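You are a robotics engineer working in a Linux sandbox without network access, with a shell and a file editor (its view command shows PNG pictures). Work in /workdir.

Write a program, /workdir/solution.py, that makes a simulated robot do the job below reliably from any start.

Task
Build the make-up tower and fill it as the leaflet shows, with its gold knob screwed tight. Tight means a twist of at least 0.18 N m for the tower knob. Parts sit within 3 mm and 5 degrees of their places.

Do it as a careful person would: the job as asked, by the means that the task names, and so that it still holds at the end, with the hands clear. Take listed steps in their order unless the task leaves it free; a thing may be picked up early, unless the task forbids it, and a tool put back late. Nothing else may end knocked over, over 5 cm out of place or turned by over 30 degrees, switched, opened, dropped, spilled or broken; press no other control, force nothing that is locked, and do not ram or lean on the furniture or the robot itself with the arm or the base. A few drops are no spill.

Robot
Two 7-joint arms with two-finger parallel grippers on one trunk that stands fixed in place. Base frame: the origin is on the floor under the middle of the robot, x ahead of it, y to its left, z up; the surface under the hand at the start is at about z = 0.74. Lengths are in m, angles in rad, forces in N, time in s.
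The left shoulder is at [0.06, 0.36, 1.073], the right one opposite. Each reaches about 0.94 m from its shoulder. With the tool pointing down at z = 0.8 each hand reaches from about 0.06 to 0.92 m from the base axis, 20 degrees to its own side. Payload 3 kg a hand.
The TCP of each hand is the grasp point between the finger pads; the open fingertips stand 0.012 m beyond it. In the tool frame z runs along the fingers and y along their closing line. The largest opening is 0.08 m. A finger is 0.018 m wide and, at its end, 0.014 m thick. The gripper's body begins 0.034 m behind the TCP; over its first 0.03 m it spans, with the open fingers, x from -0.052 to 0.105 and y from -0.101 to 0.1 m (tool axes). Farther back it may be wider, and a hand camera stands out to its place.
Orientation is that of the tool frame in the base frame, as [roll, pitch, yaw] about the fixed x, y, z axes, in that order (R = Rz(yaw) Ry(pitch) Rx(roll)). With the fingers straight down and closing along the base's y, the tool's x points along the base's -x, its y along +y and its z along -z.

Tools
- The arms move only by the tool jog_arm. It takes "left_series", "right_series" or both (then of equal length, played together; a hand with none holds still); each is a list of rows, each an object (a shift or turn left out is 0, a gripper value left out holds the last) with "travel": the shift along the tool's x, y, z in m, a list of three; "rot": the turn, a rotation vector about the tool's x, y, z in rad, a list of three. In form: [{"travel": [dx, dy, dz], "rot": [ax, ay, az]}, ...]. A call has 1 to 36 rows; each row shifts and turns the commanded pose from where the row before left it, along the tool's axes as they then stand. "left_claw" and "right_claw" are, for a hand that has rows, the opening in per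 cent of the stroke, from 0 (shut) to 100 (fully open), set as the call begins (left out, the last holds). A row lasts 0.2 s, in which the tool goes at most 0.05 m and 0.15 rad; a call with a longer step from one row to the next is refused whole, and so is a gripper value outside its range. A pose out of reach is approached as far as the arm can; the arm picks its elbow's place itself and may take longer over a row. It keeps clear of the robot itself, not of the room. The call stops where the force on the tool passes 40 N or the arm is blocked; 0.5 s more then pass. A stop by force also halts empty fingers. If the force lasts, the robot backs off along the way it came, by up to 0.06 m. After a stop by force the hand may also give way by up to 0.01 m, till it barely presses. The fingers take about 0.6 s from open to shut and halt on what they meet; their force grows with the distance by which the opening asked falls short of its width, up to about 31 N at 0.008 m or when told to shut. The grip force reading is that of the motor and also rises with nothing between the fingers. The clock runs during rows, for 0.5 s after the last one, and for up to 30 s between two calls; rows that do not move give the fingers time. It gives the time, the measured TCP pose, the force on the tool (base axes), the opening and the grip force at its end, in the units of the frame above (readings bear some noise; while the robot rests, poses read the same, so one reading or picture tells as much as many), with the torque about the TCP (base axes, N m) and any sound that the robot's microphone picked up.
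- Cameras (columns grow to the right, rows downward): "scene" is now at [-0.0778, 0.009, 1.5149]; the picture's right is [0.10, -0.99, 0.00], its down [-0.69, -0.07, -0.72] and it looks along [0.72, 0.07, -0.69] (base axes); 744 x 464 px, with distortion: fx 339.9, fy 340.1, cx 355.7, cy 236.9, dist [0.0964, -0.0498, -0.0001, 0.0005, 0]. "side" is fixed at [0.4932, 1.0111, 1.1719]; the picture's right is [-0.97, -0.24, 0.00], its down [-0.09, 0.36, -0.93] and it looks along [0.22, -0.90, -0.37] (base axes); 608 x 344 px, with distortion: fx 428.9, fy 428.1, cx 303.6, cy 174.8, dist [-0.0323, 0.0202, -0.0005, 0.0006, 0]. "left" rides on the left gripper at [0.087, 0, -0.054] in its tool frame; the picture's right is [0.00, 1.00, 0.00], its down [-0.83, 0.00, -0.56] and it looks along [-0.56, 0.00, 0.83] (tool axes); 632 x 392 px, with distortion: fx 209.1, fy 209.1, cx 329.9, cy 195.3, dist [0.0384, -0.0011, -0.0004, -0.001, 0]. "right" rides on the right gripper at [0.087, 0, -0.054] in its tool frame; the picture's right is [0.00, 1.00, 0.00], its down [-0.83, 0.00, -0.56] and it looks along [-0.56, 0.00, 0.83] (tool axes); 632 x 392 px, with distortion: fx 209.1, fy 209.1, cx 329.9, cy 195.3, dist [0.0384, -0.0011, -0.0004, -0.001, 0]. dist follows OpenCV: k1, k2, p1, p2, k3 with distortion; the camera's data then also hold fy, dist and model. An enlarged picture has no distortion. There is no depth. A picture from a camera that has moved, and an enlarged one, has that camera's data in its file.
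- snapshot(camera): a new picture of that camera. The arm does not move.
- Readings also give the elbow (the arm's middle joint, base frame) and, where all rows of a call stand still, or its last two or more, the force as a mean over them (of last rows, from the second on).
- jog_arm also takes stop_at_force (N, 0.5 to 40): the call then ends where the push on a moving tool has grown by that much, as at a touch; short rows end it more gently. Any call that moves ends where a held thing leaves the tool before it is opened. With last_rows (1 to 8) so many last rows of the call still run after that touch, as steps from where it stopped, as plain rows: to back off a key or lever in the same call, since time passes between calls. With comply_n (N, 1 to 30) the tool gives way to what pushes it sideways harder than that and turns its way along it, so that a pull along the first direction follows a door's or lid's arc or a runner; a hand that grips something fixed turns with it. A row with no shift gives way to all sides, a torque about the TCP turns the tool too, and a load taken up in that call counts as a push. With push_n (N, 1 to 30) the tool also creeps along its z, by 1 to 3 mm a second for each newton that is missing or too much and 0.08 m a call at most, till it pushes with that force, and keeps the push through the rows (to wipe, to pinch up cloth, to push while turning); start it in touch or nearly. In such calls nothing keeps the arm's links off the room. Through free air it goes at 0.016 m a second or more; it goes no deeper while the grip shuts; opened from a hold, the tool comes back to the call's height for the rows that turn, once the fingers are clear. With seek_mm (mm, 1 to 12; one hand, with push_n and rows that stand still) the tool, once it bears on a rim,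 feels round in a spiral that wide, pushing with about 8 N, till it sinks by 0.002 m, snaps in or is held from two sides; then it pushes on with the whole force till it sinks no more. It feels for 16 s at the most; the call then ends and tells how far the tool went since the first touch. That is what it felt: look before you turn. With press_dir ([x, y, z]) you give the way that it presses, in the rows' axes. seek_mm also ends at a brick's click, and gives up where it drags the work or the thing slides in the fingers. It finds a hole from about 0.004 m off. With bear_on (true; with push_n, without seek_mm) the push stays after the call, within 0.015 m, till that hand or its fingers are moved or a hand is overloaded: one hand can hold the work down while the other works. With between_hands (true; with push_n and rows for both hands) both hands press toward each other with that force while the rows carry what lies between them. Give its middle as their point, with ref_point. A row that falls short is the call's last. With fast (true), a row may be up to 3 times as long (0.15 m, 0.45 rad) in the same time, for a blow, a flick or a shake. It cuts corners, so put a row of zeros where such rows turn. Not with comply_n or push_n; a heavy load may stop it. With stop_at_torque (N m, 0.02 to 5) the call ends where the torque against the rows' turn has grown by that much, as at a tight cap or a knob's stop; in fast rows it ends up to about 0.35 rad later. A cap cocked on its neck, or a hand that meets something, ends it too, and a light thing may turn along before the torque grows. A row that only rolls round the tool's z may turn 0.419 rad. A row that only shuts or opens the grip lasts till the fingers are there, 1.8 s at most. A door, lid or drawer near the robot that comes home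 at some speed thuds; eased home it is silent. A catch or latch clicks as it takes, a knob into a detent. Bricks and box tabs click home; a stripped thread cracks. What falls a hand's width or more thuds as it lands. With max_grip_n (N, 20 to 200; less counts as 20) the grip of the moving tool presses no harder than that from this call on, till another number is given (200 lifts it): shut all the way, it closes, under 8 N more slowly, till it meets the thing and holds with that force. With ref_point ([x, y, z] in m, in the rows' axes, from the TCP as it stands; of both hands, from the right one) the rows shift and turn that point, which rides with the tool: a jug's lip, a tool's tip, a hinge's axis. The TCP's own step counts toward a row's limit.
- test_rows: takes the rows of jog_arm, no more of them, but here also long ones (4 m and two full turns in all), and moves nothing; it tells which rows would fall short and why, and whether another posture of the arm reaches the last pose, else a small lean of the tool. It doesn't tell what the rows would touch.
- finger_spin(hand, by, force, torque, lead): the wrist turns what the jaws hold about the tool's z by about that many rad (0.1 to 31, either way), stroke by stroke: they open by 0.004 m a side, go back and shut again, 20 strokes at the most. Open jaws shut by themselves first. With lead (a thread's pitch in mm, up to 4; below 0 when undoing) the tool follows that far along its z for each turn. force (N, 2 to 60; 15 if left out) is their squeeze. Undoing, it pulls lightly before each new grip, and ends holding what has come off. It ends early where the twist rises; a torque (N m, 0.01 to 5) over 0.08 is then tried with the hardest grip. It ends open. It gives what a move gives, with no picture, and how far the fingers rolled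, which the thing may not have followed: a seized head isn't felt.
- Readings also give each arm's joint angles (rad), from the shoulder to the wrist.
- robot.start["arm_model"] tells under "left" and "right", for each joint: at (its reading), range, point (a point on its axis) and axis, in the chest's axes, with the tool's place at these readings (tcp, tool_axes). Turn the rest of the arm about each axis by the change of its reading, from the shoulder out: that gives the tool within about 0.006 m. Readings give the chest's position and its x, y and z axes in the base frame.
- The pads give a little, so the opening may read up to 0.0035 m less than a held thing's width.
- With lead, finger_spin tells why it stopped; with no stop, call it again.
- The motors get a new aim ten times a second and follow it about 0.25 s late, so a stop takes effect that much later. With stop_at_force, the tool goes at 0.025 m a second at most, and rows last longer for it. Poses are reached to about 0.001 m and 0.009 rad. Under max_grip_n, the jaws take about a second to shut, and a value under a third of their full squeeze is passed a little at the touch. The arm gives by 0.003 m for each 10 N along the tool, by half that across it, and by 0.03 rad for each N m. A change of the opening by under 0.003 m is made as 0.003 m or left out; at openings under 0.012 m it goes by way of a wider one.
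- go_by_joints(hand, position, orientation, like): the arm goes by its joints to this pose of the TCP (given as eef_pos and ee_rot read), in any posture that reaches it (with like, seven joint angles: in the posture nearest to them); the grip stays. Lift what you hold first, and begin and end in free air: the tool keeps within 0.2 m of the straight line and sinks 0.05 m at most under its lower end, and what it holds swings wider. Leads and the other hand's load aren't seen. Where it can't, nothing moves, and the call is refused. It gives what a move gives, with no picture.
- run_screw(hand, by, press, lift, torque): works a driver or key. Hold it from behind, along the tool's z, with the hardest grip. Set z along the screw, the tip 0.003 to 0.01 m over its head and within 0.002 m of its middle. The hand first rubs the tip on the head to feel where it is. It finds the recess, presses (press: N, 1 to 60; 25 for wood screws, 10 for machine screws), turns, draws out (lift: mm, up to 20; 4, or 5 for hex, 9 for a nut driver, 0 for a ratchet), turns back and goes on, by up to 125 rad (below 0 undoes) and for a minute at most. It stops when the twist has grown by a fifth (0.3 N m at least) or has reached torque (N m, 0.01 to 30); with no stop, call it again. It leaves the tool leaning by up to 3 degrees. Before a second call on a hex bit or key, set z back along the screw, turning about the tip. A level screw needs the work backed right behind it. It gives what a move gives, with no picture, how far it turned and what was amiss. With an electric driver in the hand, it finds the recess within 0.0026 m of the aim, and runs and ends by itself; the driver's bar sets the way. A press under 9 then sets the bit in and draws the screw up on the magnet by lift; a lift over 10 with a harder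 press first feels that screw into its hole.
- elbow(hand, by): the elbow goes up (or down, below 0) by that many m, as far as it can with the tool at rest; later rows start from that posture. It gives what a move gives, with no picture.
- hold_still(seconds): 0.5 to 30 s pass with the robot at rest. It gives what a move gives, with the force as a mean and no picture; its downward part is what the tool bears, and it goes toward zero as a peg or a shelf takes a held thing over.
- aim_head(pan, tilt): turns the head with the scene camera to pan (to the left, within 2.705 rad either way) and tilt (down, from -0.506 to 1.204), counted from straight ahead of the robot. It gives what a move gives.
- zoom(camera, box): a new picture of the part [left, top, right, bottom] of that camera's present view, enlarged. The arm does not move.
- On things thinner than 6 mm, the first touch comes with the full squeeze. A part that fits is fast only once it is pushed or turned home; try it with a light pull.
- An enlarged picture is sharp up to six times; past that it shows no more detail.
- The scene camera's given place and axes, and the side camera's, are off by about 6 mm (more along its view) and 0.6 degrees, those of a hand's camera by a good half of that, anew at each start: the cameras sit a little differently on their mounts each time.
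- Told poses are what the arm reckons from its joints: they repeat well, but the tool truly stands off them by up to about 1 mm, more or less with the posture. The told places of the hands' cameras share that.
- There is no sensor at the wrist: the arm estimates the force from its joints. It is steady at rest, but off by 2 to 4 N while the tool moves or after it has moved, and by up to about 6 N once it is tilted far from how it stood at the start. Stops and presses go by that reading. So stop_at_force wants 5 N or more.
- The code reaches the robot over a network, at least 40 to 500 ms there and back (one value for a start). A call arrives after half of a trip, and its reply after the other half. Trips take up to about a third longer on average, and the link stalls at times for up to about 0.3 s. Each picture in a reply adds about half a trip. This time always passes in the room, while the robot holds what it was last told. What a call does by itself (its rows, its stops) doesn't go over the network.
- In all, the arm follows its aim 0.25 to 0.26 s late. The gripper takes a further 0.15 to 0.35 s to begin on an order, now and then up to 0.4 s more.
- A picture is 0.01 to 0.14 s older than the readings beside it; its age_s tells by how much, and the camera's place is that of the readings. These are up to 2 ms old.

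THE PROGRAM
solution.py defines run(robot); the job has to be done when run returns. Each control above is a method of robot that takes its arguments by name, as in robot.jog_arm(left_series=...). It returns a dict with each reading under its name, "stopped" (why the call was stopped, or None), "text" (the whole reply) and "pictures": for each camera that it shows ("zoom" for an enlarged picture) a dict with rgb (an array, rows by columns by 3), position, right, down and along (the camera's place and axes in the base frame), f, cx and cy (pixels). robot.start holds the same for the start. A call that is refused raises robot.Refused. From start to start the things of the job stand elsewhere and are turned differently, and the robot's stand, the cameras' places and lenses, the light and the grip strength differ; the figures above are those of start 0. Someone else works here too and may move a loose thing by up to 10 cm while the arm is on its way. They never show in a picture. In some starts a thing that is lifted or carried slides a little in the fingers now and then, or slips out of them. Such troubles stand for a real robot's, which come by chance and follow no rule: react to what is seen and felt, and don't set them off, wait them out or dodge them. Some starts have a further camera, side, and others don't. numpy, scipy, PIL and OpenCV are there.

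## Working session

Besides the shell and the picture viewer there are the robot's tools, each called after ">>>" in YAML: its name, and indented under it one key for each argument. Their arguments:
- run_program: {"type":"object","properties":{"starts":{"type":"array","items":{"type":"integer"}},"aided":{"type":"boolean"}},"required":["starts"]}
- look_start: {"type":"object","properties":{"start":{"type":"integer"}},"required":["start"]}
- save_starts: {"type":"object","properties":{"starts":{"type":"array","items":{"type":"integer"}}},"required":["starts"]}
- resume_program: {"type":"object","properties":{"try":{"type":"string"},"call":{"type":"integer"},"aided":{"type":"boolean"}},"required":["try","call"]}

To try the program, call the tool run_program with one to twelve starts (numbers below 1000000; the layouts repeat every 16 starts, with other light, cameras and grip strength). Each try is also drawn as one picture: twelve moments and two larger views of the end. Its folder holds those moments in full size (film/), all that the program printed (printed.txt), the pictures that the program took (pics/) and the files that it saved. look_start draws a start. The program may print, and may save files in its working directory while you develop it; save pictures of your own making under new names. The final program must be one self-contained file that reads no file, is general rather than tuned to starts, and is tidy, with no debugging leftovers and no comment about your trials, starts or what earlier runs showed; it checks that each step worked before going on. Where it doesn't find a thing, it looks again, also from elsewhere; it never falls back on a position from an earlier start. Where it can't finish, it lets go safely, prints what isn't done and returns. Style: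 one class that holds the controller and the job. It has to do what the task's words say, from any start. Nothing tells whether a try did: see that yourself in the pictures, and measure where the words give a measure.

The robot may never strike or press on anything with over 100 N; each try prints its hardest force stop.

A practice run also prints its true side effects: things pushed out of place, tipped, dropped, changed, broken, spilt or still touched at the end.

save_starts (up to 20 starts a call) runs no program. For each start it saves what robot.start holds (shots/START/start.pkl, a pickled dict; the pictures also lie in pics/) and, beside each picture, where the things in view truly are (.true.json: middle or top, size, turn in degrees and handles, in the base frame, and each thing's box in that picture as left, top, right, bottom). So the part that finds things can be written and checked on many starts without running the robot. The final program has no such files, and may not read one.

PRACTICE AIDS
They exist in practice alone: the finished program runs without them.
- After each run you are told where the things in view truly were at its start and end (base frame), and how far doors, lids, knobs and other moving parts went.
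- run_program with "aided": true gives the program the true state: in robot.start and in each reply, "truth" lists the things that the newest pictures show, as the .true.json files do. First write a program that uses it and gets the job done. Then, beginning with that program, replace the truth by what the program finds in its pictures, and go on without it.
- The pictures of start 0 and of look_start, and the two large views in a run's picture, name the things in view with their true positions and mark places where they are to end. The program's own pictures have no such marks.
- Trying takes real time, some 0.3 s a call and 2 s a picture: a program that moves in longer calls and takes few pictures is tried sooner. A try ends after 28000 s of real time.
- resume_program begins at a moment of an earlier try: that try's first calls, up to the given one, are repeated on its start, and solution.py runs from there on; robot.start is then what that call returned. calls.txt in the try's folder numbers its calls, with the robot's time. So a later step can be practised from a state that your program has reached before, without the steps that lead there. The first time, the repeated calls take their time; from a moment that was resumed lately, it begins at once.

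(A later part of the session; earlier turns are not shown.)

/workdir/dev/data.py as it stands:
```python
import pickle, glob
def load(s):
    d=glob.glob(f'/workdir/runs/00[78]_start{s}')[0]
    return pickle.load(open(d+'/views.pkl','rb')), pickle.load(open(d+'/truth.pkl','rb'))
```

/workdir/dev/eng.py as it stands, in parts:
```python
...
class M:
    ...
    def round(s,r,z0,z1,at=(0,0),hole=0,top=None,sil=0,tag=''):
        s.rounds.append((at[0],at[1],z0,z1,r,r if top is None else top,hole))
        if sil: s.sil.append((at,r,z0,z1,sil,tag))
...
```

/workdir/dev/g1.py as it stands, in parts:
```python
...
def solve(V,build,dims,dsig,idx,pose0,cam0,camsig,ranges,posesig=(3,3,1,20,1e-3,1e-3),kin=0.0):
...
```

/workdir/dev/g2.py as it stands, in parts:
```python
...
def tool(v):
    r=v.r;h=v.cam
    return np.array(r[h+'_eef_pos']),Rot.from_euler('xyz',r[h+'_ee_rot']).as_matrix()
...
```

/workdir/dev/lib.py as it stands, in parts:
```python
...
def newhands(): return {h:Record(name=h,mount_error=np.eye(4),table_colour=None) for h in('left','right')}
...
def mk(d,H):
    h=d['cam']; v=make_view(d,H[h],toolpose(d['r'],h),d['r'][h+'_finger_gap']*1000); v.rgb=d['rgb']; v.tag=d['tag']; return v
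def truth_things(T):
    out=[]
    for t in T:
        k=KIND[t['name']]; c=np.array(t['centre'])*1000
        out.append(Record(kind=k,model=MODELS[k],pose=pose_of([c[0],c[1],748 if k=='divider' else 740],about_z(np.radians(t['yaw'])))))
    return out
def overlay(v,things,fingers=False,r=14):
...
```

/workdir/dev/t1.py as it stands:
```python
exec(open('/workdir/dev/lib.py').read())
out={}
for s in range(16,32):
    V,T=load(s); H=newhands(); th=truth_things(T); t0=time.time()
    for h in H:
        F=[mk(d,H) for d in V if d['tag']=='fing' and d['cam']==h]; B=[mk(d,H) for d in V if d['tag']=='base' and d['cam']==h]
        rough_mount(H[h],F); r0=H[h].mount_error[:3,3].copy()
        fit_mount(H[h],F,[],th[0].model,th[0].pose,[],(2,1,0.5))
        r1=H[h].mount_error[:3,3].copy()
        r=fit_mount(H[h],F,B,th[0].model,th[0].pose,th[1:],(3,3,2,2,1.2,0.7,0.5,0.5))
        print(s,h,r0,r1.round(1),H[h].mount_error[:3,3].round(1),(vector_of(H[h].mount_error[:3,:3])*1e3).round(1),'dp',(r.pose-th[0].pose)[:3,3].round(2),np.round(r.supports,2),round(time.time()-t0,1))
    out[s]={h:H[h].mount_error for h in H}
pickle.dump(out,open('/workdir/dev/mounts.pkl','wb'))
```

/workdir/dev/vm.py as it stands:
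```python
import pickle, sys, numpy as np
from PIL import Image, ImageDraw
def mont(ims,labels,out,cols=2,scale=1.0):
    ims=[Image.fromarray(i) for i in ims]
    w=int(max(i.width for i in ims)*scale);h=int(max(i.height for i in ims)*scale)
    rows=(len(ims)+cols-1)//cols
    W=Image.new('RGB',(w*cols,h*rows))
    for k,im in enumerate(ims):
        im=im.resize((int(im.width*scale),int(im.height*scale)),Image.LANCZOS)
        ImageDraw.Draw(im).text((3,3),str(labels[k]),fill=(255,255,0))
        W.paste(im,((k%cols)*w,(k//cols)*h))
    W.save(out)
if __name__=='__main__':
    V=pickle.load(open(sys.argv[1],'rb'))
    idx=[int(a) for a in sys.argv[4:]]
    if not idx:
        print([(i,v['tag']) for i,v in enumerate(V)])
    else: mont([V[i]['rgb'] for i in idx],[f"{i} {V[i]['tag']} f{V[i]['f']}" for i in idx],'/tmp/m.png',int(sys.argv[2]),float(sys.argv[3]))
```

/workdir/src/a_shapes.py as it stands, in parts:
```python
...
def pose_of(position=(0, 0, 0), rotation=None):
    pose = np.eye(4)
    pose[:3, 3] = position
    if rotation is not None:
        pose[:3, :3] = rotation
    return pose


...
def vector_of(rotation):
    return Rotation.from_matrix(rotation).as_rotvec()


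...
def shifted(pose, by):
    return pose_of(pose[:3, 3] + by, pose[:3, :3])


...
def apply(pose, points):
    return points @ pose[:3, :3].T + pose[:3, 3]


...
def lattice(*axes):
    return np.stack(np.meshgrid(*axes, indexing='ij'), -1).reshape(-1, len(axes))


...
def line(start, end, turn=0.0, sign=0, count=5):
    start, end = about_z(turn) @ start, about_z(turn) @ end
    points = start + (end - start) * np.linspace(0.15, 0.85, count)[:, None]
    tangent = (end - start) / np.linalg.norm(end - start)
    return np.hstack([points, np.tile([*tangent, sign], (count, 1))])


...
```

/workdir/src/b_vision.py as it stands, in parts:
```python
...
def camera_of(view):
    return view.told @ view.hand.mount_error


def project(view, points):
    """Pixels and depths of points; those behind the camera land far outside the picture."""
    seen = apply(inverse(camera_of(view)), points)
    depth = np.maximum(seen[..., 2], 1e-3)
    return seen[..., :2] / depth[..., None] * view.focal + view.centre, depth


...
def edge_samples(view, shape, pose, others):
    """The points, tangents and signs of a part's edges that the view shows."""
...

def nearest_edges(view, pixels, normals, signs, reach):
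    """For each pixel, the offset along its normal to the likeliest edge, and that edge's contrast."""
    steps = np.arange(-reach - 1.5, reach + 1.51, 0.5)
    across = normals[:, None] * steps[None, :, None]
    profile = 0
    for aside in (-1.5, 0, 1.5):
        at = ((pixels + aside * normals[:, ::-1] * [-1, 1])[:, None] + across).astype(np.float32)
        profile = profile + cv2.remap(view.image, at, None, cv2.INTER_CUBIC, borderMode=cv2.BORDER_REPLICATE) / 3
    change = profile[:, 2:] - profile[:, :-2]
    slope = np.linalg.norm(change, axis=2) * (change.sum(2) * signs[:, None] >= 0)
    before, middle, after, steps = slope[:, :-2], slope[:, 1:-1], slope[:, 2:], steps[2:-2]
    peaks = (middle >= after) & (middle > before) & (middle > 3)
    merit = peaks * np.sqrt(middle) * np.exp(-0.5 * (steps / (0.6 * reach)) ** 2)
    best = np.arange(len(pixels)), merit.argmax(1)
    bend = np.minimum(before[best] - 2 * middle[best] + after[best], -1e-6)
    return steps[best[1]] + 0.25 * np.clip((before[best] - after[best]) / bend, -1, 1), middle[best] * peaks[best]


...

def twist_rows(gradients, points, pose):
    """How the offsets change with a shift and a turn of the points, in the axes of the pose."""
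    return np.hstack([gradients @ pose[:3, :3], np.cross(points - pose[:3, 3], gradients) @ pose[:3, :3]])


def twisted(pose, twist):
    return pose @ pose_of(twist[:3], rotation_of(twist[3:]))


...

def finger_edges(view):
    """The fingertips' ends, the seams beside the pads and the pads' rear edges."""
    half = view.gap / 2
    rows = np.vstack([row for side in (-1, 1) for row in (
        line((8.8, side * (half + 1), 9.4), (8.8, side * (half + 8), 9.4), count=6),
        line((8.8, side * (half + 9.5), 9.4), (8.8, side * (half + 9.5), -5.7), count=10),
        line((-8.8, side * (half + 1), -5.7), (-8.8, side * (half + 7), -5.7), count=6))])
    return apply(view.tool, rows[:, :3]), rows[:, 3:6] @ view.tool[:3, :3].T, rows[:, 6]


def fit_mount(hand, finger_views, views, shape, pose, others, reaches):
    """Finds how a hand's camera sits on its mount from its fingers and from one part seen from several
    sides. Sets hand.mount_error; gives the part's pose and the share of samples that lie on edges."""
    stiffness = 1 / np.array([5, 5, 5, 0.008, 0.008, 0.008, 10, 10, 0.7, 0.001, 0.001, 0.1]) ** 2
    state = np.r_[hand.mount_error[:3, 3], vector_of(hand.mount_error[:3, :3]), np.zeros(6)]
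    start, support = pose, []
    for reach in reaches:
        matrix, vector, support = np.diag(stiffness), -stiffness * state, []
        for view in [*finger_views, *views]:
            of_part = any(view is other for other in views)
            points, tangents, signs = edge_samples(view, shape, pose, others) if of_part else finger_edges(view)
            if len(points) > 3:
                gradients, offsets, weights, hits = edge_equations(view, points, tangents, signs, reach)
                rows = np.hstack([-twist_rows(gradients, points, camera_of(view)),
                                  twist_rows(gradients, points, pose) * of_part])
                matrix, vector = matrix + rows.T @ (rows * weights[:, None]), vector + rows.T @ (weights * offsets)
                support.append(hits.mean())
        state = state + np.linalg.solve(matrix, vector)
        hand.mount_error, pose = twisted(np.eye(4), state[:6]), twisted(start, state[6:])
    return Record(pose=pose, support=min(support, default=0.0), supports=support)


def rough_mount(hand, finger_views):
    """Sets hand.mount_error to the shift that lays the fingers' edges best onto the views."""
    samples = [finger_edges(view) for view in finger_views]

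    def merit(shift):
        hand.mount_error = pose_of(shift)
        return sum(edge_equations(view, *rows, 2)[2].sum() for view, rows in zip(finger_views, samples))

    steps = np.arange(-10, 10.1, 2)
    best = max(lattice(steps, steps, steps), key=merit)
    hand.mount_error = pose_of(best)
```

```bash
cd /workdir; python3 - <<'E'
s=open('src/b_vision.py').read()
a=s.index('def nearest_edges'); b=s.index('def twist_rows')
s=s[:a]+'''def edge_slopes(view, pixels, normals, signs, reach):
    """The picture's slope along each sample's normal, in half pixels out to reach on both sides."""
    steps = np.arange(-round(reach) - 1.5, round(reach) + 1.51, 0.5)
    across = normals[:, None] * steps[None, :, None]
    profile = 0
    for aside in (-1.5, 0, 1.5):
        at = ((pixels + aside * normals[:, ::-1] * [-1, 1])[:, None] + across).astype(np.float32)
        profile = profile + cv2.remap(view.image, at, None, cv2.INTER_CUBIC, borderMode=cv2.BORDER_REPLICATE) / 3
    change = profile[:, 2:] - profile[:, :-2]
    return steps[1:-1], np.linalg.norm(change, axis=2) * (change.sum(2) * signs[:, None] >= 0)


def common_shift(view, pixels, normals, signs, reach):
    """The shift in the picture, up to reach pixels, that lays most of the samples onto edges."""
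    steps, slope = edge_slopes(view, pixels, normals, signs, reach)
    spacing = max(1.0, reach / 12)
    merit = cv2.blur(np.sqrt(np.minimum(slope, 40)).astype(np.float32), (1 + 2 * int(spacing), 1))
    axis = np.arange(-int(reach / spacing), int(reach / spacing) + 1) * spacing
    shifts = lattice(axis, axis)
    shifts = shifts[np.linalg.norm(shifts, axis=1) <= reach]
    index = np.round(2 * (shifts @ normals.T - steps[0])).astype(int)
    return shifts[merit[np.arange(len(pixels)), index].sum(1).argmax()]


def nearest_edges(view, pixels, normals, signs, reach):
    """For each sample, the offset along its normal to the likeliest edge, and that edge's contrast."""
    steps, slope = edge_slopes(view, pixels, normals, signs, reach)
    before, middle, after, steps = slope[:, :-2], slope[:, 1:-1], slope[:, 2:], steps[1:-1]
    peaks = (middle >= after) & (middle > before) & (middle > 3)
    merit = peaks * np.sqrt(middle) * np.exp(-0.5 * (steps / (0.6 * reach)) ** 2)
    best = np.arange(len(pixels)), merit.argmax(1)
    bend = np.minimum(before[best] - 2 * middle[best] + after[best], -1e-6)
    return steps[best[1]] + 0.25 * np.clip((before[best] - after[best]) / bend, -1, 1), middle[best] * peaks[best]


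def edge_equations(view, points, tangents, signs, reach):
    """Matches edge samples within reach (mm). Gives how each match's offset (pixels) changes with a
    shift of its point, the offsets, their weights and whether each sample lies on an edge."""
    pixels, depth = project(view, points)
    along = project(view, points + 0.1 * tangents)[0] - pixels
    normals = along[:, ::-1] * [1, -1] / (np.linalg.norm(along, axis=1, keepdims=True) + 1e-9)
    scale = view.focal / np.median(depth)
    shift = common_shift(view, pixels, normals, signs, min(reach * scale, 90)) if reach > 2 else np.zeros(2)
    play = np.clip(min(reach, 2) * scale, 2, 20)
    own, contrast = nearest_edges(view, pixels + shift, normals, signs, play)
    offsets = own + normals @ shift
    in_camera = np.c_[normals * view.focal, -((pixels - view.centre) * normals).sum(1)] / depth[:, None]
    weights = 4 * np.minimum(contrast / 15, 1) / (1 + (own / (0.3 * play)) ** 2)
    on_edge = (contrast > 0) & (np.abs(offsets) < max(1.0, 0.35 * scale))
    return in_camera @ camera_of(view)[:3, :3].T, offsets, weights, on_edge


'''+s[b:]
open('src/b_vision.py','w').write(s)
E
sed -i 's/(3,3,2,2,1.2,0.7,0.5,0.5)/(10,6,3,2,1.2,0.7,0.5,0.5)/' dev/t1.py; python3 dev/t1.py | awk '{print}' | cut -c1-175
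```

```text
16 left [-2.  2. -6.] [-2.   0.9 -6.8] [-1.2  1.8 -6.1] [ 0.  -1.1  0.1] dp [ 0.52  0.66 -0.83] [0.95 0.92 0.9  0.88 0.87] 0.9
16 right [-2.  0.  4.] [-0.7  1.4  2.5] [-2.3 -1.5 -4.6] [6.7 3.7 6. ] dp [ 0.23  1.1  -0.69] [0.64 0.62 0.77 0.88 0.64] 1.8
17 left [  2.   4. -10.] [ 1.3  3.5 -9.5] [ 1.   4.3 -9.5] [-2.   6.4 -4.3] dp [0.59 1.39 0.1 ] [1.   0.85 0.89 0.87 0.84] 0.9
17 right [ 0.  2. 10.] [ 0.8 -0.5 11.2] [-1.9  0.2  7.4] [-3.8 -2.6 -1.7] dp [ 0.28  0.49 -0.46] [0.77 0.9  0.91 0.89 0.85] 1.9
18 left [-2.  0. -4.] [-3.  -0.  -3.4] [-5.   0.1 -9.2] [11.5  2.8 -5.6] dp [-0.66  0.91  0.57] [1.   0.83 0.91 0.89 0.86] 0.9
18 right [-2. -6. -2.] [-0.7 -4.8 -3.6] [-1.5 -6.1 -2.9] [4.  3.1 1.2] dp [-0.01  0.72 -0.14] [1.   0.83 0.91 0.91 0.79] 1.7
19 left [0. 0. 2.] [0.3 0.1 1.7] [0.3 0.5 2.5] [-0.9 -4.3 -3.1] dp [ 0.09 -0.52 -0.59] [0.77 0.87 0.86 0.86 0.77] 0.9
19 right [ 0.  2. -4.] [ 1.   0.5 -4.5] [ 1.5  1.5 -4.7] [ 0.8 -9.7  3.8] dp [0.18 0.8  0.4 ] [1.   0.92 0.92 0.9  0.88] 1.8
20 left [-4.  2.  2.] [-4.6  2.5  1.2] [-1.2  1.2 -3.8] [3.7 0.7 9.7] dp [-0.88  0.92 -0.24] [0.89 0.88 0.9  0.89 0.87] 0.9
20 right [ 0.  2. -2.] [-0.6  1.  -2.9] [-0.8  1.8 -3.1] [1.8 2.5 4.4] dp [-1.26  0.02 -0.4 ] [0.91 0.84 0.88 0.89 0.78] 1.8
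21 left [ 2. -2. -2.] [-0.3 -1.   0.3] [-0.1 -0.8  0.4] [ 1.6  2.4 -4.4] dp [ 0.22  0.77 -0.47] [1.   0.91 0.9  0.89 0.86] 0.9
21 right [-2.  2.  2.] [-1.2  1.9  2.4] [-1.9  2.1  2.3] [-0.6 -0.7 -0.9] dp [-0.55  0.44 -0.9 ] [1.   0.88 0.9  0.88 0.77] 1.9
22 left [-6.  0. -6.] [-4.7  0.  -6. ] [-3.1 -1.  -9.5] [-2.5 -2.3 -3. ] dp [ 0.56 -0.65 -0.7 ] [0.75 0.83 0.91 0.89 0.8 ] 1.0
22 right [ 0.  0. -8.] [ 0.3 -0.1 -7.3] [ 0.3  0.9 -7.5] [ 7.3 -5.  -2.7] dp [0.23 0.93 0.29] [1.   0.86 0.92 0.88 0.82] 1.9
23 left [-4.  2.  0.] [-4.3  1.5 -0.2] [-3.7  1.8 -0. ] [ 2.4 -0.1  4.3] dp [ 0.29  1.84 -0.53] [0.86 0.89 0.86 0.88 0.86] 0.9
23 right [2. 2. 8.] [2.9 3.  7.8] [0.5 1.  4.3] [-2.1 -2.9  5.2] dp [ 0.3   0.57 -0.38] [0.82 0.77 0.92 0.89 0.74] 1.9
24 left [2. 4. 8.] [0.6 3.3 7.4] [-0.2  2.7  7.2] [ -4.9   3.  -10.6] dp [-1.26 -0.63 -1.15] [0.64 0.79 0.87 0.9  0.7 ] 0.9
24 right [0. 4. 4.] [-2.3  2.9  5. ] [-2.   2.7 -0. ] [-0.5 -3.2 -0.6] dp [-0.37 -1.56 -0.46] [1.   0.69 0.89 0.88 0.66] 1.9
25 left [-2. -2. -2.] [-2.1 -1.5 -1.9] [-2.  -1.5 -0.9] [ 2.  -1.9  4.8] dp [-0.76 -0.49 -1.74] [0.82 0.87 0.87 0.89 0.78] 0.9
25 right [ 0.  2. -4.] [ 0.9  1.8 -2.7] [ 0.9  2.3 -2.8] [-3.8 -0.5  1.4] dp [-0.55 -0.67 -0.22] [1.   0.87 0.93 0.91 0.81] 1.8
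26 left [0. 2. 4.] [-1.  -1.9  7.6] [-12.4   4.2   6. ] [  3.3  59.  -49.9] dp [-0.28  5.51  0.83] [0.68 0.21 0.61 0.54 0.28] 1.0
26 right [-4. -2.  4.] [-2.6 -1.7  4.4] [-3.3 -2.2  5.2] [-5.5  0.6 -5.8] dp [-0.49  1.39 -1.62] [0.77 0.89 0.92 0.88 0.78] 1.9
27 left [ -2.   2. -10.] [ -1.3   1.3 -10.3] [ -1.5   2.1 -10.7] [ 5.6  3.6 -0.6] dp [-0.07  0.88 -0.05] [1.   0.79 0.88 0.88 0.84] 0.9
27 right [0. 4. 4.] [1.3 3.4 4.8] [-0.6  1.4 -2.7] [-2.8  6.3  3.3] dp [-1.34  0.84  1.98] [0.75 0.51 0.55 0.57 0.54] 1.9
28 left [ 0.  0. -4.] [ 0.6  0.4 -3.6] [ 0.7  0.5 -4.4] [ 7.7 -6.2 -5.4] dp [-1.76 -0.03 -0.18] [0.75 0.79 0.9  0.9  0.73] 0.9
28 right [-2.  2. 10.] [-2.   0.2 11.4] [4.5 0.  7.7] [  3.9 -28.   29.2] dp [-1.   -0.98 -1.28] [0.57 0.53 0.3  0.38 0.45] 1.8
29 left [  0.   0. -10.] [ 0.2 -0.8 -9.6] [ 0.5 -0.  -9.4] [-3.9  5.3  0.9] dp [ 0.82  0.16 -0.08] [1.   0.88 0.89 0.85 0.75] 0.9
29 right [ 2.  2. -8.] [ 1.3  0.8 -7.5] [ 1.5  2.3 -7.2] [ 1.5 -5.6 -4.2] dp [ 0.58  0.06 -0.45] [0.73 0.86 0.88 0.88 0.73] 1.9
30 left [-2.  2. -2.] [-3.   1.  -1.9] [-2.8  1.6 -2.1] [ 2.5  0.6 -7.9] dp [-0.69 -0.39 -0.12] [0.86 0.82 0.89 0.86 0.78] 1.0
30 right [ 0. -4.  4.] [-0.4 -3.5  2.2] [-0.4 -4.5  2.8] [-0.3 -2.5 -0.9] dp [-0.54 -0.77 -0.31] [1.   0.91 0.85 0.89 0.88] 1.9
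31 left [2. 4. 2.] [2.5 2.9 1.8] [2.5 4.  2.7] [ 3.4 -2.3  0.1] dp [ 0.45 -0.64 -0.61] [0.68 0.86 0.86 0.88 0.73] 1.0
31 right [-2. -4.  0.] [-0.9 -3.5  1.3] [-0.8 -3.5  1.6] [-0.8 -4.1 -0.8] dp [-0.39  0.11  0.08] [1.   0.75 0.9  0.93 0.66] 2.0
```

```bash
cd /workdir; cat > dev/t2.py <<'E'
exec(open('/workdir/dev/lib.py').read())
M=pickle.load(open('dev/mounts.pkl','rb')); ims=[]
for s,h in((18,'left'),(24,'right'),(17,'left'),(26,'left')):
    V,T=load(s); H=newhands(); H[h].mount_error=M[s][h]
    v=[mk(d,H) for d in V if d['tag']=='fing' and d['cam']==h][0]
    im=np.clip(v.rgb*1.6,0,255).astype(np.uint8); v.rgb=im
    im=overlay(v,[],True,8); im=np.hstack([im[70:250,30:190],im[70:250,440:600]])
    ims.append(cv2.resize(im,None,fx=2.5,fy=2.5,interpolation=cv2.INTER_CUBIC))
mont(ims,range(4),'/tmp/m.png',2,1)
E
python3 dev/t2.py
```

```text
(no output)
```

View /tmp/m.png

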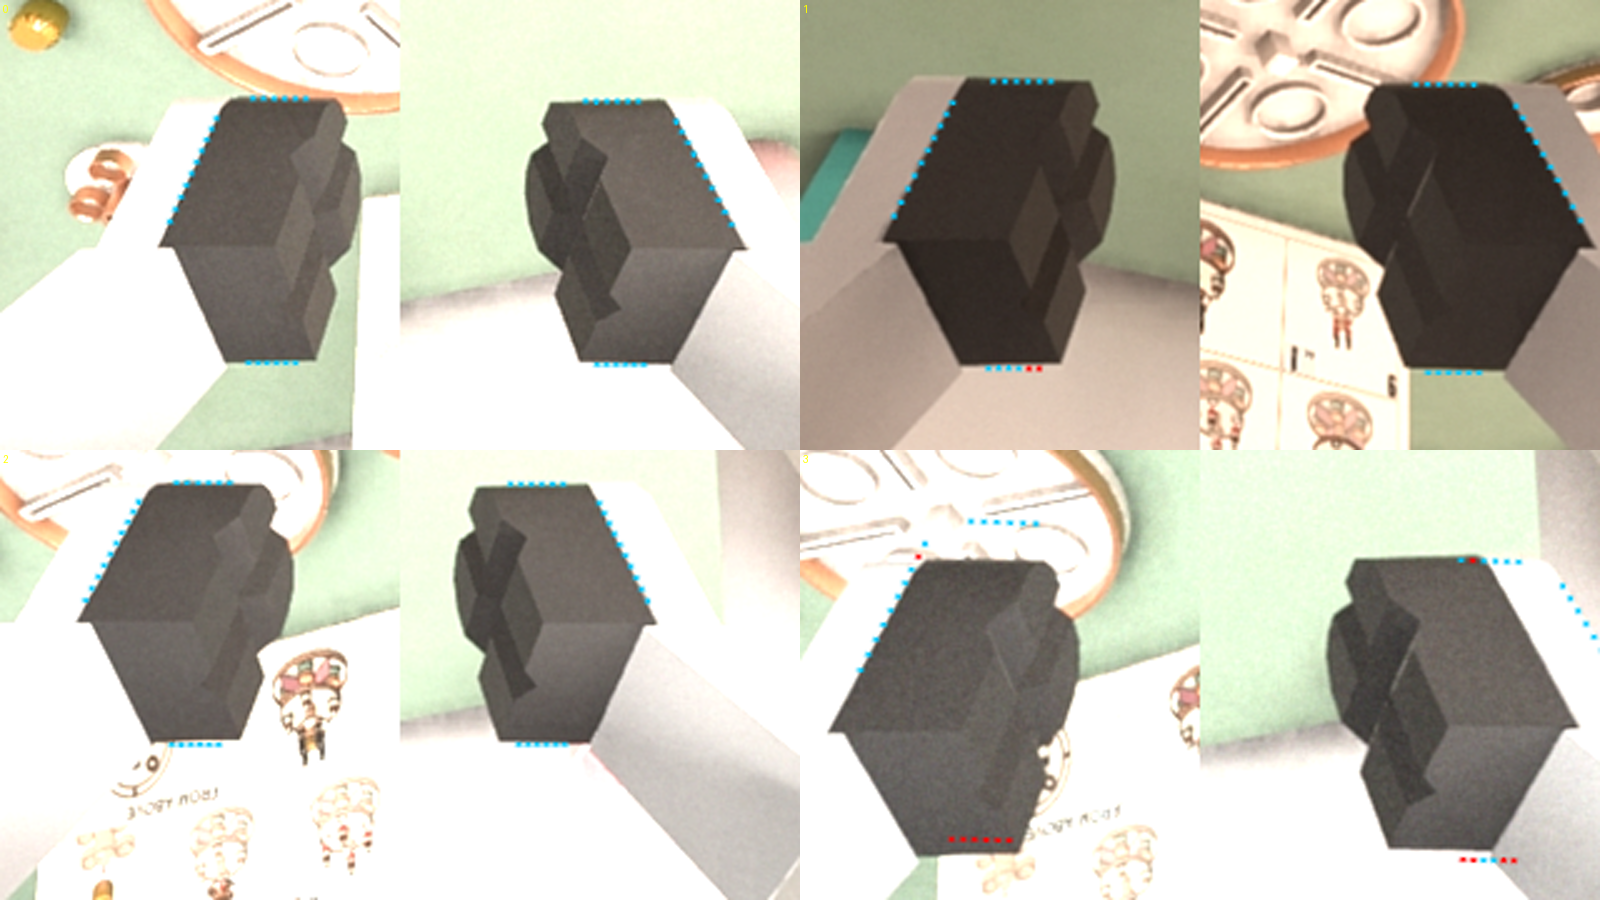

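```bash
cd /workdir; python3 - <<'E'
s=open('src/b_vision.py').read()
a=s.index('def finger_edges'); b=s.index('def fit_mount')
s=s[:a]+'''def finger_edges(view):
    """The outline of the two dark pads, but for their gripping sides."""
    rows = []
    for side in (-1, 1):
        inner, outer = side * (view.gap / 2 + 1), side * (view.gap / 2 + 9.5)
        rows += [line((8.8, inner, 9.4), (8.8, outer - side, 9.4), sign=-side, count=8),
                 line((8.8, outer, 9.4), (8.8, outer, -5.7), sign=-side, count=12),
                 line((-8.8, outer - 2 * side, -5.7), (-8.8, inner, -5.7), sign=-side, count=6)]
    rows = np.vstack(rows)
    return apply(view.tool, rows[:, :3]), rows[:, 3:6] @ view.tool[:3, :3].T, rows[:, 6]


'''+s[b:]
a=s.index('def rough_mount')
s=s[:a]+'''def rough_mount(hand, finger_views):
    """Sets hand.mount_error to the shift that lays the pads' outlines best onto the views."""
    samples = [finger_edges(view) for view in finger_views]

    def merit(shift):
        hand.mount_error, total = pose_of(shift), 0
        for view, (points, tangents, signs) in zip(finger_views, samples):
            pixels, normals, scale = edges_in_picture(view, points, tangents)
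            total += np.sqrt(edge_slopes(view, pixels, normals, signs, scale)[1].max(1)).sum()
        return total

    sideways, along = np.arange(-10, 10.1, 2), np.arange(-18, 18.1, 3)
    hand.mount_error = pose_of(max(lattice(sideways, sideways, along), key=merit))
'''
s=s.replace('''def edge_slopes(''','''def edges_in_picture(view, points, tangents):
    """The pixels of edge samples, their normals in the picture and the pixels to a millimetre there."""
    pixels, depth = project(view, points)
    along = project(view, points + 0.1 * tangents)[0] - pixels
    normals = along[:, ::-1] * [1, -1] / (np.linalg.norm(along, axis=1, keepdims=True) + 1e-9)
    return pixels, normals, view.focal / np.median(depth)


def edge_slopes(''')
s=s.replace('''    pixels, depth = project(view, points)
    along = project(view, points + 0.1 * tangents)[0] - pixels
    normals = along[:, ::-1] * [1, -1] / (np.linalg.norm(along, axis=1, keepdims=True) + 1e-9)
    scale = view.focal / np.median(depth)
''','''    pixels, normals, scale = edges_in_picture(view, points, tangents)
''').replace("sum(1)] / depth[:, None]","sum(1)] / project(view, points)[1][:, None]")
open('src/b_vision.py','w').write(s)
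E
python3 dev/t1.py | cut -c1-175
```

```text
16 left [-2.  4.  3.] [-1.4  3.3  2.8] [ 0.   3.8 -0.4] [12.6 -5.6 -2.2] dp [ 0.94  0.45 -1.78] [0.33 0.47 0.35 0.51 0.54] 0.8
16 right [-4. 10. -6.] [-4.   9.  -4.4] [18.8  5.1 -3.6] [ 10.4 -88.8  85.2] dp [ 6.24 -6.06  2.87] [0.17 0.33 0.35 0.34 0.35] 1.6
17 left [4. 8. 6.] [2.9 7.1 5.6] [1.9 9.  2.3] [ 15.    3.2 -19.8] dp [-1.35  2.55  1.85] [0.6  0.32 0.2  0.4  0.34] 0.8
17 right [10. -8.  0.] [11.1 -6.6 -0.7] [ 24.  -17.1   7.7] [-45.4 -95.2 105.8] dp [  0.06  -0.43 -12.48] [0.19 0.32 0.28 0.35 0.32] 1.5
18 left [-4.  2.  0.] [-4.1  2.8  0.1] [-11.6   9.1   3.1] [ 66.4  34.5 -39.8] dp [ 1.63 -0.28 -8.31] [0.6  0.45 0.26 0.39 0.36] 0.7
18 right [6. 8. 0.] [6.2 7.8 1.6] [ 8.4 13.4  0.1] [ 46.4 -21.9  -3.9] dp [-0.39  1.52  3.36] [0.48 0.26 0.28 0.31 0.26] 1.6
19 left [-10. -10.  -6.] [-12.2  -8.2  -3.5] [-12.   -9.4  -3.7] [-26.5  24.8  29. ] dp [-1.13  3.91 -1.9 ] [0.37 0.23 0.32 0.36 0.25] 0.8
19 right [ 10.   0. -12.] [ 10.2  -0.1 -13.3] [ 5.1  1.3 -6.8] [  4.8 -24.1 -19.8] dp [ 0.28  0.51 -1.99] [0.04 0.48 0.59 0.55 0.48] 1.6
20 left [-2.  4.  6.] [-1.9  3.7  5.4] [0.2 5.  1.1] [27.8 -4.5  0.5] dp [-0.4   0.52 -3.11] [0.33 0.58 0.37 0.59 0.59] 0.7
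20 right [ 10.  -8. -12.] [11.3 -6.3 -7.7] [19.8 -9.5 -4.3] [-37.2 -78.1  42.5] dp [ 0.82 -0.19 -2.77] [0.21 0.35 0.27 0.36 0.31] 1.6
21 left [0. 2. 9.] [1.3 1.6 9.1] [-1.3  5.9  4. ] [32.8 10.6 -8.9] dp [0.47 0.43 0.39] [0.27 0.52 0.42 0.42 0.53] 0.8
21 right [ 10. -10.   3.] [ 10.7 -10.7   3.6] [ 11.5 -15.3   5. ] [-56.3 -21.3 -20.2] dp [ 0.38 -0.17 -4.89] [0.27 0.24 0.34 0.36 0.29] 1.6
22 left [-4.  2.  0.] [-3.4  1.3 -1.1] [-2.1  0.8 -5.3] [ 3.1 -6.1 -5.3] dp [ 0.26 -0.65  0.09] [0.25 0.43 0.43 0.52 0.55] 0.8
22 right [0. 4. 3.] [1.7 3.  1.8] [-2.6  6.8  0.6] [ 22.6  21.2 -41.4] dp [-1.06  5.92 -0.33] [0.31 0.44 0.3  0.31 0.47] 1.6
23 left [-4.  4.  6.] [-4.7  5.3  7.4] [9.8 7.5 1.2] [ 13.7 -80.8  70.7] dp [0.49 0.79 3.16] [0.15 0.42 0.42 0.24 0.64] 0.8
23 right [-8.  4. -6.] [-7.8  3.5 -6.2] [-8.5  4.1 -1.5] [11.1 32.3 14.8] dp [ 1.19  2.46 -2.09] [0.23 0.31 0.46 0.42 0.34] 1.6
24 left [ 0.  6. 15.] [-0.2  6.3 15.1] [6.1 7.6 9.2] [  6.9 -42.2  46.5] dp [-5.17 -6.51  0.44] [0.31 0.4  0.46 0.31 0.53] 0.8
24 right [ 10. -10.   0.] [ 10.4 -10.1   0.2] [ 13.2 -13.4   0.9] [-38.6 -33.5  -2.1] dp [ 1.29 -6.24 -3.52] [0.33 0.17 0.22 0.36 0.24] 1.5
25 left [-10.  -2.  -6.] [-10.7  -1.8  -7.4] [-7.5 -1.8 -1.7] [ 0.7 19.9 11.2] dp [-0.81 -0.11 -1.69] [0.29 0.57 0.59 0.76 0.52] 0.7
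25 right [ 10. -10. -15.] [ 10.5  -9.4 -14.4] [ 14.8  -9.7 -16.3] [-27.7 -41.7   7.3] dp [ 1.55 -1.89 -0.06] [0.25 0.28 0.32 0.41 0.3 ] 1.5
26 left [-2.  4.  9.] [-0.4  3.5 10.3] [-0.8  4.4  4.7] [16.   4.7 -6.9] dp [ 0.19  2.38 -0.06] [0.1  0.49 0.54 0.72 0.53] 0.8
26 right [ 8. -8. -6.] [ 6.7 -8.6 -5.8] [10.5 -8.7 -1.3] [-22.6 -57.3 -42.3] dp [-1.08  0.41 -5.19] [0.48 0.17 0.33 0.32 0.34] 1.6
27 left [-2.  4. -3.] [-1.8  5.1 -2.1] [ 5.2  7.  -3.1] [ 19.1 -36.4  45.9] dp [ 1.23 -4.26 -2.51] [0.56 0.51 0.31 0.25 0.48] 0.8
27 right [ 10.   2. -15.] [ 10.8   2.  -16. ] [ 12.1   3.8 -14.7] [  7.8 -40.6   1. ] dp [ 0.   -0.62  1.16] [0.27 0.26 0.4  0.49 0.39] 1.6
28 left [0. 4. 3.] [0.8 4.8 3.2] [ 1.3  3.5 -1.8] [20.8 -8.5 -8.1] dp [-2.49  0.16 -0.68] [0.4  0.49 0.58 0.76 0.56] 0.7
28 right [ 10. -10.  -3.] [  8.  -11.2  -3.2] [  2.8 -13.2  -3.7] [-44.8 -14.5 -77.4] dp [-0.27  2.9   1.98] [0.17 0.31 0.33 0.42 0.25] 1.5
29 left [-10.  -4. -18.] [ -8.3  -4.7 -19.8] [-14.1  -9.5 -17.3] [-40.6  62.   56.2] dp [3.25 0.65 0.25] [0.33 0.2  0.31 0.4  0.24] 0.7
29 right [ 10. -10.  15.] [  9.6 -10.   15.5] [ 6.4 -8.8 14. ] [  4.1  -1.9 -56.9] dp [ 7.27 -0.05  0.47] [0.33 0.15 0.16 0.31 0.19] 1.5
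30 left [-2.  4.  9.] [-1.8  4.4  7.7] [-2.6  6.6  6.3] [ 25.    0.7 -18.4] dp [-0.88 -0.6   0.87] [0.56 0.27 0.23 0.37 0.37] 0.8
30 right [-4.  2. 15.] [-3.3  2.1 15.2] [ 5.2  6.6 11.8] [ 36.5 -16.7 125.4] dp [-1.76 -2.42  1.22] [0.33 0.29 0.27 0.32 0.25] 1.6
31 left [-6.  2. -6.] [-6.7  2.  -6.6] [-5.2  5.1 -0.8] [12.1 28.5  5.6] dp [ 0.55  0.01 -2.89] [0.29 0.37 0.4  0.51 0.45] 0.7
31 right [ 6. 10.  3.] [ 5.8 10.5  2.5] [9.8 9.9 4.9] [ 38.6 -18.1  56.9] dp [-0.72 -3.88  0.41] [0.38 0.2  0.32 0.41 0.29] 1.5
```

```bash
cd /workdir; sed -i 's/sign=-side/sign=side/' src/b_vision.py; python3 dev/t1.py | cut -c1-175
```

```text
16 left [-2.  2. -6.] [-2.1  1.  -6.8] [-1.4  1.6 -6.2] [-0.8 -0.2 -0.3] dp [ 0.49  0.66 -0.75] [0.77 0.9  0.88 0.87 0.86] 0.7
16 right [-2. -2. -6.] [-1.3 -2.6 -6.1] [-0.9 -2.1 -5.2] [ 3.6 -1.4  3. ] dp [ 0.29  1.06 -0.31] [0.77 0.83 0.89 0.9  0.67] 1.5
17 left [  2.   4. -12.] [ 1.4  3.5 -9.4] [ 1.   4.3 -9.5] [-2.2  6.6 -4.4] dp [0.59 1.4  0.13] [1.   0.85 0.9  0.87 0.84] 0.7
17 right [-2.  0.  6.] [-2.1  0.2  6.4] [-2.4 -0.2  7.1] [-6.1 -0.4 -1.4] dp [ 0.28  0.46 -0.33] [0.81 0.9  0.9  0.9  0.85] 1.5
18 left [-4. -2. -9.] [-4.9 -0.7 -8.6] [-4.9  0.  -9.3] [11.3  2.3 -5.3] dp [-0.64  0.91  0.56] [1.   0.86 0.91 0.89 0.87] 0.7
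18 right [-2. -6. -3.] [-0.7 -4.7 -3.7] [-1.5 -6.1 -2.9] [4.  3.2 1.3] dp [-0.01  0.72 -0.12] [1.   0.83 0.91 0.91 0.79] 1.5
19 left [0. 0. 0.] [0.3 0.1 1.7] [0.4 0.3 2.4] [-1.5 -5.  -2.6] dp [ 0.08 -0.55 -0.52] [0.77 0.86 0.84 0.87 0.77] 0.7
19 right [ 0.  2. -6.] [ 1.   0.5 -4.5] [ 1.5  1.5 -4.7] [ 0.7 -9.8  3.8] dp [0.18 0.8  0.41] [1.   0.91 0.92 0.9  0.87] 1.5
20 left [-2.  2. -3.] [-2.   0.8 -3.7] [-1.4  1.2 -4. ] [3.5 1.6 7.9] dp [-0.92  0.89 -0.16] [1.   0.89 0.9  0.89 0.88] 0.7
20 right [-2.  2. -3.] [-0.6  1.  -2.9] [-0.8  1.8 -3.1] [1.8 2.6 4.2] dp [-1.26  0.02 -0.38] [0.94 0.85 0.88 0.89 0.77] 1.4
21 left [ 0. -2.  0.] [-0.2 -0.8  0.2] [-0.1 -0.8  0.4] [ 1.4  2.5 -4.4] dp [ 0.21  0.77 -0.45] [1.   0.91 0.9  0.9  0.87] 0.7
21 right [-2.  2.  0.] [-1.2  2.   2.3] [-1.9  2.1  2.3] [-0.5 -0.7 -0.8] dp [-0.55  0.44 -0.9 ] [1.   0.89 0.9  0.88 0.78] 1.5
22 left [ -4.  -2. -12.] [ -4.1  -1.5 -10.8] [ -4.1  -1.6 -10.2] [-6.7  1.2 -2.7] dp [ 0.42 -0.57  0.06] [0.88 0.84 0.9  0.9  0.84] 0.8
22 right [ 0.  0. -6.] [ 0.3 -0.  -7.3] [ 0.3  0.8 -7.5] [ 7.2 -4.8 -2.9] dp [0.23 0.94 0.3 ] [1.   0.87 0.92 0.88 0.82] 1.5
23 left [-4.  2.  0.] [-4.3  1.6 -0.2] [-3.9  1.9 -0.1] [2.2 0.9 3.2] dp [ 0.26  1.82 -0.45] [0.98 0.9  0.86 0.88 0.86] 0.8
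23 right [0. 0. 3.] [0.4 1.1 3.8] [0.1 0.8 4.1] [-3.3 -1.2  4.3] dp [ 0.27  0.65 -0.2 ] [1.   0.8  0.92 0.9  0.73] 1.5
24 left [2. 4. 6.] [0.5 3.4 7.3] [-0.   2.8  7.4] [ -4.2   2.2 -10.8] dp [-1.26 -0.65 -1.28] [0.5  0.79 0.84 0.89 0.7 ] 0.8
24 right [-2.  4.  0.] [-2.3  2.1  0.1] [-2.1  2.7 -0.1] [-0.2 -3.1 -0.8] dp [-0.36 -1.55 -0.5 ] [1.   0.71 0.87 0.88 0.65] 1.5
25 left [-2. -2. -3.] [-2.1 -1.4 -1.9] [-1.9 -1.4 -0.9] [ 2.1 -2.3  4.9] dp [-0.75 -0.5  -1.77] [0.77 0.87 0.87 0.89 0.77] 0.7
25 right [ 0.  2. -3.] [ 0.9  1.9 -2.7] [ 0.9  2.3 -2.8] [-3.8 -0.5  1.3] dp [-0.55 -0.66 -0.22] [1.   0.87 0.92 0.91 0.82] 1.4
26 left [-2.  2.  3.] [-1.6  1.3  1.8] [-1.6  1.5  1.8] [3.6 6.8 2.5] dp [1.02 1.63 0.53] [1.   0.74 0.87 0.89 0.77] 0.7
26 right [-4. -2.  3.] [-2.6 -1.6  4.3] [-3.4 -2.3  5.2] [-5.9  0.9 -5.5] dp [-0.49  1.39 -1.58] [0.81 0.89 0.91 0.88 0.78] 1.5
27 left [ -2.   2. -12.] [ -1.4   1.4 -10.3] [ -1.6   2.2 -10.6] [ 5.7  3.8 -0.8] dp [-0.08  0.89 -0.05] [1.   0.78 0.88 0.88 0.84] 0.7
27 right [ 0.  2. -3.] [ 1.1  0.8 -4. ] [ 1.   1.5 -4.2] [ 2.5 -0.7  5.9] dp [-0.57  1.01 -0.69] [1.   0.86 0.91 0.9  0.8 ] 1.5
28 left [ 0.  0. -3.] [ 0.6  0.5 -3.6] [ 0.7  0.4 -4.5] [ 7.5 -6.  -5.2] dp [-1.77 -0.03 -0.11] [0.54 0.79 0.9  0.91 0.73] 0.7
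28 right [-2.  0.  3.] [-1.5 -0.5  2.3] [-1.9 -0.8  2.4] [0.9 0.2 4.8] dp [-1.67  0.43 -0.22] [1.   0.82 0.9  0.89 0.77] 1.4
29 left [ 0.  0. -9.] [ 0.2 -0.8 -9.6] [ 0.4 -0.1 -9.4] [-4.5  5.7  1. ] dp [0.81 0.17 0.  ] [1.   0.88 0.89 0.84 0.75] 0.7
29 right [ 2.  2. -9.] [ 1.3  0.7 -7.5] [ 1.5  2.2 -7.3] [ 1.1 -5.6 -4. ] dp [ 0.59  0.05 -0.4 ] [0.87 0.87 0.88 0.88 0.73] 1.4
30 left [-2.  2. -3.] [-3.   1.  -1.9] [-2.7  1.6 -2.1] [ 2.8  0.3 -7.3] dp [-0.68 -0.38 -0.12] [0.88 0.82 0.88 0.87 0.78] 0.7
30 right [ 0. -4.  3.] [-0.4 -3.4  2.1] [-0.4 -4.5  2.8] [-0.2 -2.4 -1.1] dp [-0.54 -0.77 -0.29] [1.   0.91 0.85 0.89 0.88] 1.4
31 left [2. 4. 0.] [2.6 3.  1.8] [2.7 3.9 2.5] [ 2.6 -3.  -0. ] dp [ 0.45 -0.63 -0.47] [0.65 0.88 0.85 0.88 0.72] 0.7
31 right [-2. -4.  0.] [-0.9 -3.4  1.3] [-0.8 -3.6  1.5] [-0.8 -4.1 -1. ] dp [-0.4   0.12  0.11] [1.   0.75 0.9  0.94 0.66] 1.5
```

```bash
cd /workdir; sed -i 's/10, 10, 0.7, 0.001/10, 10, 2, 0.001/' src/b_vision.py; cat > dev/t1.py <<'E'
exec(open('/workdir/dev/lib.py').read())
out={}; R=[]
for s in range(16,32):
    V,T=load(s); H=newhands(); th=truth_things(T); t0=time.time(); out[s]={}
    for h in H:
        F=[mk(d,H) for d in V if d['tag']=='fing' and d['cam']==h]; B=[mk(d,H) for d in V if d['tag']=='base' and d['cam']==h]
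        rough_mount(H[h],F)
        fit_mount(H[h],F,[],th[0].model,th[0].pose,[],(2,1,0.5))
        r=fit_mount(H[h],F,B,th[0].model,th[0].pose,th[1:],(10,6,3,2,1.2,0.7,0.5,0.5))
        g,off,w,hit=edge_equations(F[0],*finger_edges(F[0]),0.6); mm=off/np.linalg.norm(g,axis=1)
        m=[np.median(x) for x in np.split(mm,np.cumsum([8,12,6,8,12]))]
        R.append(np.r_[m,(r.pose-th[0].pose)[:3,3],H[h].mount_error[:3,3],vector_of(H[h].mount_error[:3,:3])*1e3])
        out[s][h]=(H[h].mount_error,(r.pose-th[0].pose)[:3,3])
R=np.array(R); print(R.mean(0)); print(R.std(0)); print(R[:12,:9].round(2))
pickle.dump(out,open('/workdir/dev/mounts.pkl','wb'))
E
python3 dev/t1.py
```

```text
[-0.051  0.049  0.144  0.01  -0.049 -0.133 -0.198  0.341 -0.322 -0.913  0.44  -2.017  0.766 -0.328 -0.413]
[0.084 0.285 0.088 0.169 0.222 0.171 0.692 0.792 0.527 1.749 2.297 5.061 4.08  3.704 4.193]
[[-0.04  0.6   0.2  -0.2   0.02 -0.08  0.49  0.66 -0.75]
 [ 0.09 -0.72  0.09 -0.1   0.03 -0.09  0.29  1.06 -0.31]
 [-0.02  0.15  0.27 -0.06  0.   -0.11  0.59  1.4   0.12]
 [-0.12  0.43  0.25 -0.06  0.    0.06  0.28  0.46 -0.33]
 [-0.04 -0.02  0.04  0.06  0.3  -0.08 -0.64  0.91  0.56]
 [-0.13  0.09  0.02  0.18  0.02  0.06 -0.01  0.72 -0.12]
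 [ 0.06 -0.02  0.08  0.03 -0.68 -0.24  0.08 -0.55 -0.52]
 [ 0.02  0.01  0.15  0.05 -0.1  -0.22  0.17  0.79  0.42]
 [-0.21  0.02  0.19 -0.11  0.12  0.01 -0.92  0.89 -0.16]
 [-0.14  0.04  0.32  0.02  0.02 -0.14 -1.26  0.02 -0.38]
 [-0.07  0.12  0.09 -0.01  0.02 -0.04  0.22  0.77 -0.46]
 [-0.01  0.07  0.15  0.04  0.06 -0.02 -0.55  0.44 -0.9 ]]
```

```bash
cd /workdir; python3 - <<'E'
s=open('src/b_vision.py').read()
a=s.index('def fit_mount'); b=s.index('def rough_mount')
s=s[:a]+'''def fit_mount(hand, finger_views, views, shape, pose, others, reaches):
    """Finds how a hand's camera sits on its mount, from the pads and from one part seen from several
    sides; the arm's own small error is left free for each side. Sets hand.mount_error and gives the
    part's pose and the least share of edge samples that lie on edges in a view."""
    spread = [5, 5, 5, 0.008, 0.008, 0.008, 10, 10, 2, 0.001, 0.001, 0.1] + [0.25] * 3 * len(views)
    stiffness, state = 1 / np.array(spread) ** 2, np.zeros(len(spread))
    state[:6] = *hand.mount_error[:3, 3], *vector_of(hand.mount_error[:3, :3])
    for reach in reaches:
        matrix, vector, support = np.diag(stiffness), -stiffness * state, []
        for i, view in enumerate([*views, *finger_views]):
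            own = slice(12 + 3 * i, 15 + 3 * i)
            part = shifted(twisted(pose, state[6:12]), state[own]) if i < len(views) else None
            points, tangents, signs = finger_edges(view) if part is None else edge_samples(view, shape, part, others)
            if len(points) < 4:
                continue
            gradients, offsets, weights, hits = edge_equations(view, points, tangents, signs, reach)
            rows = np.zeros((len(points), len(state)))
            rows[:, :6] = -twist_rows(gradients, points, camera_of(view))
            if part is not None:
                rows[:, 6:12], rows[:, own] = twist_rows(gradients, points, part), gradients
            matrix, vector = matrix + rows.T @ (rows * weights[:, None]), vector + rows.T @ (weights * offsets)
            support.append(hits.mean())
        state = state + np.linalg.solve(matrix, vector)
        hand.mount_error = twisted(np.eye(4), state[:6])
    return Record(pose=twisted(pose, state[6:12]), support=min(support), kin=state[12:])


'''+s[b:]
s=s.replace("outer - 2 * side, -5.7), (-8.8, inner, -5.7)","outer - 2 * side, -5.55), (-8.8, inner, -5.55)")
open('src/b_vision.py','w').write(s)
E
sed -i 's/^R=np.array(R)/print(r.kin.reshape(-1,3)); R=np.array(R)/' dev/t1.py; python3 dev/t1.py
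```

```text
[[-0.195  0.288 -0.258]
 [ 0.32  -0.156  0.208]
 [ 0.125  0.147  0.366]
 [-0.25  -0.278 -0.317]]
[-0.046  0.013 -0.044  0.037 -0.008  0.042 -0.2    0.265 -0.171 -0.779  0.305 -2.148 -0.238 -1.454  0.091]
[0.043 0.023 0.046 0.049 0.021 0.06  0.605 0.766 0.458 1.844 2.349 5.056 4.01  3.089 3.018]
[[-0.03  0.03 -0.02 -0.   -0.    0.01  0.21  0.66 -0.37]
 [-0.02  0.06 -0.03  0.06 -0.02  0.07  0.32  0.83  0.05]
 [ 0.04  0.02  0.05 -0.02  0.01 -0.01  0.41  1.36  0.16]
 [-0.07  0.05 -0.02  0.08 -0.01  0.14  0.36  0.21 -0.1 ]
 [-0.05 -0.01 -0.04  0.01  0.03  0.04 -0.61  0.7   0.49]
 [-0.16  0.03 -0.12  0.14 -0.01  0.23  0.02  0.61 -0.1 ]
 [-0.06  0.01 -0.09  0.02 -0.05  0.02  0.16 -0.41 -0.18]
 [ 0.01 -0.01  0.02  0.01 -0.02 -0.    0.04  0.85  0.61]
 [-0.06  0.01 -0.04  0.02  0.    0.02 -0.99  0.69 -0.17]
 [ 0.02  0.    0.01  0.03  0.    0.01 -1.15  0.01 -0.18]
 [-0.09  0.01 -0.08  0.03 -0.    0.05  0.13  0.77 -0.39]
 [-0.03  0.02 -0.02  0.04  0.    0.08 -0.42  0.52 -0.9 ]]
```

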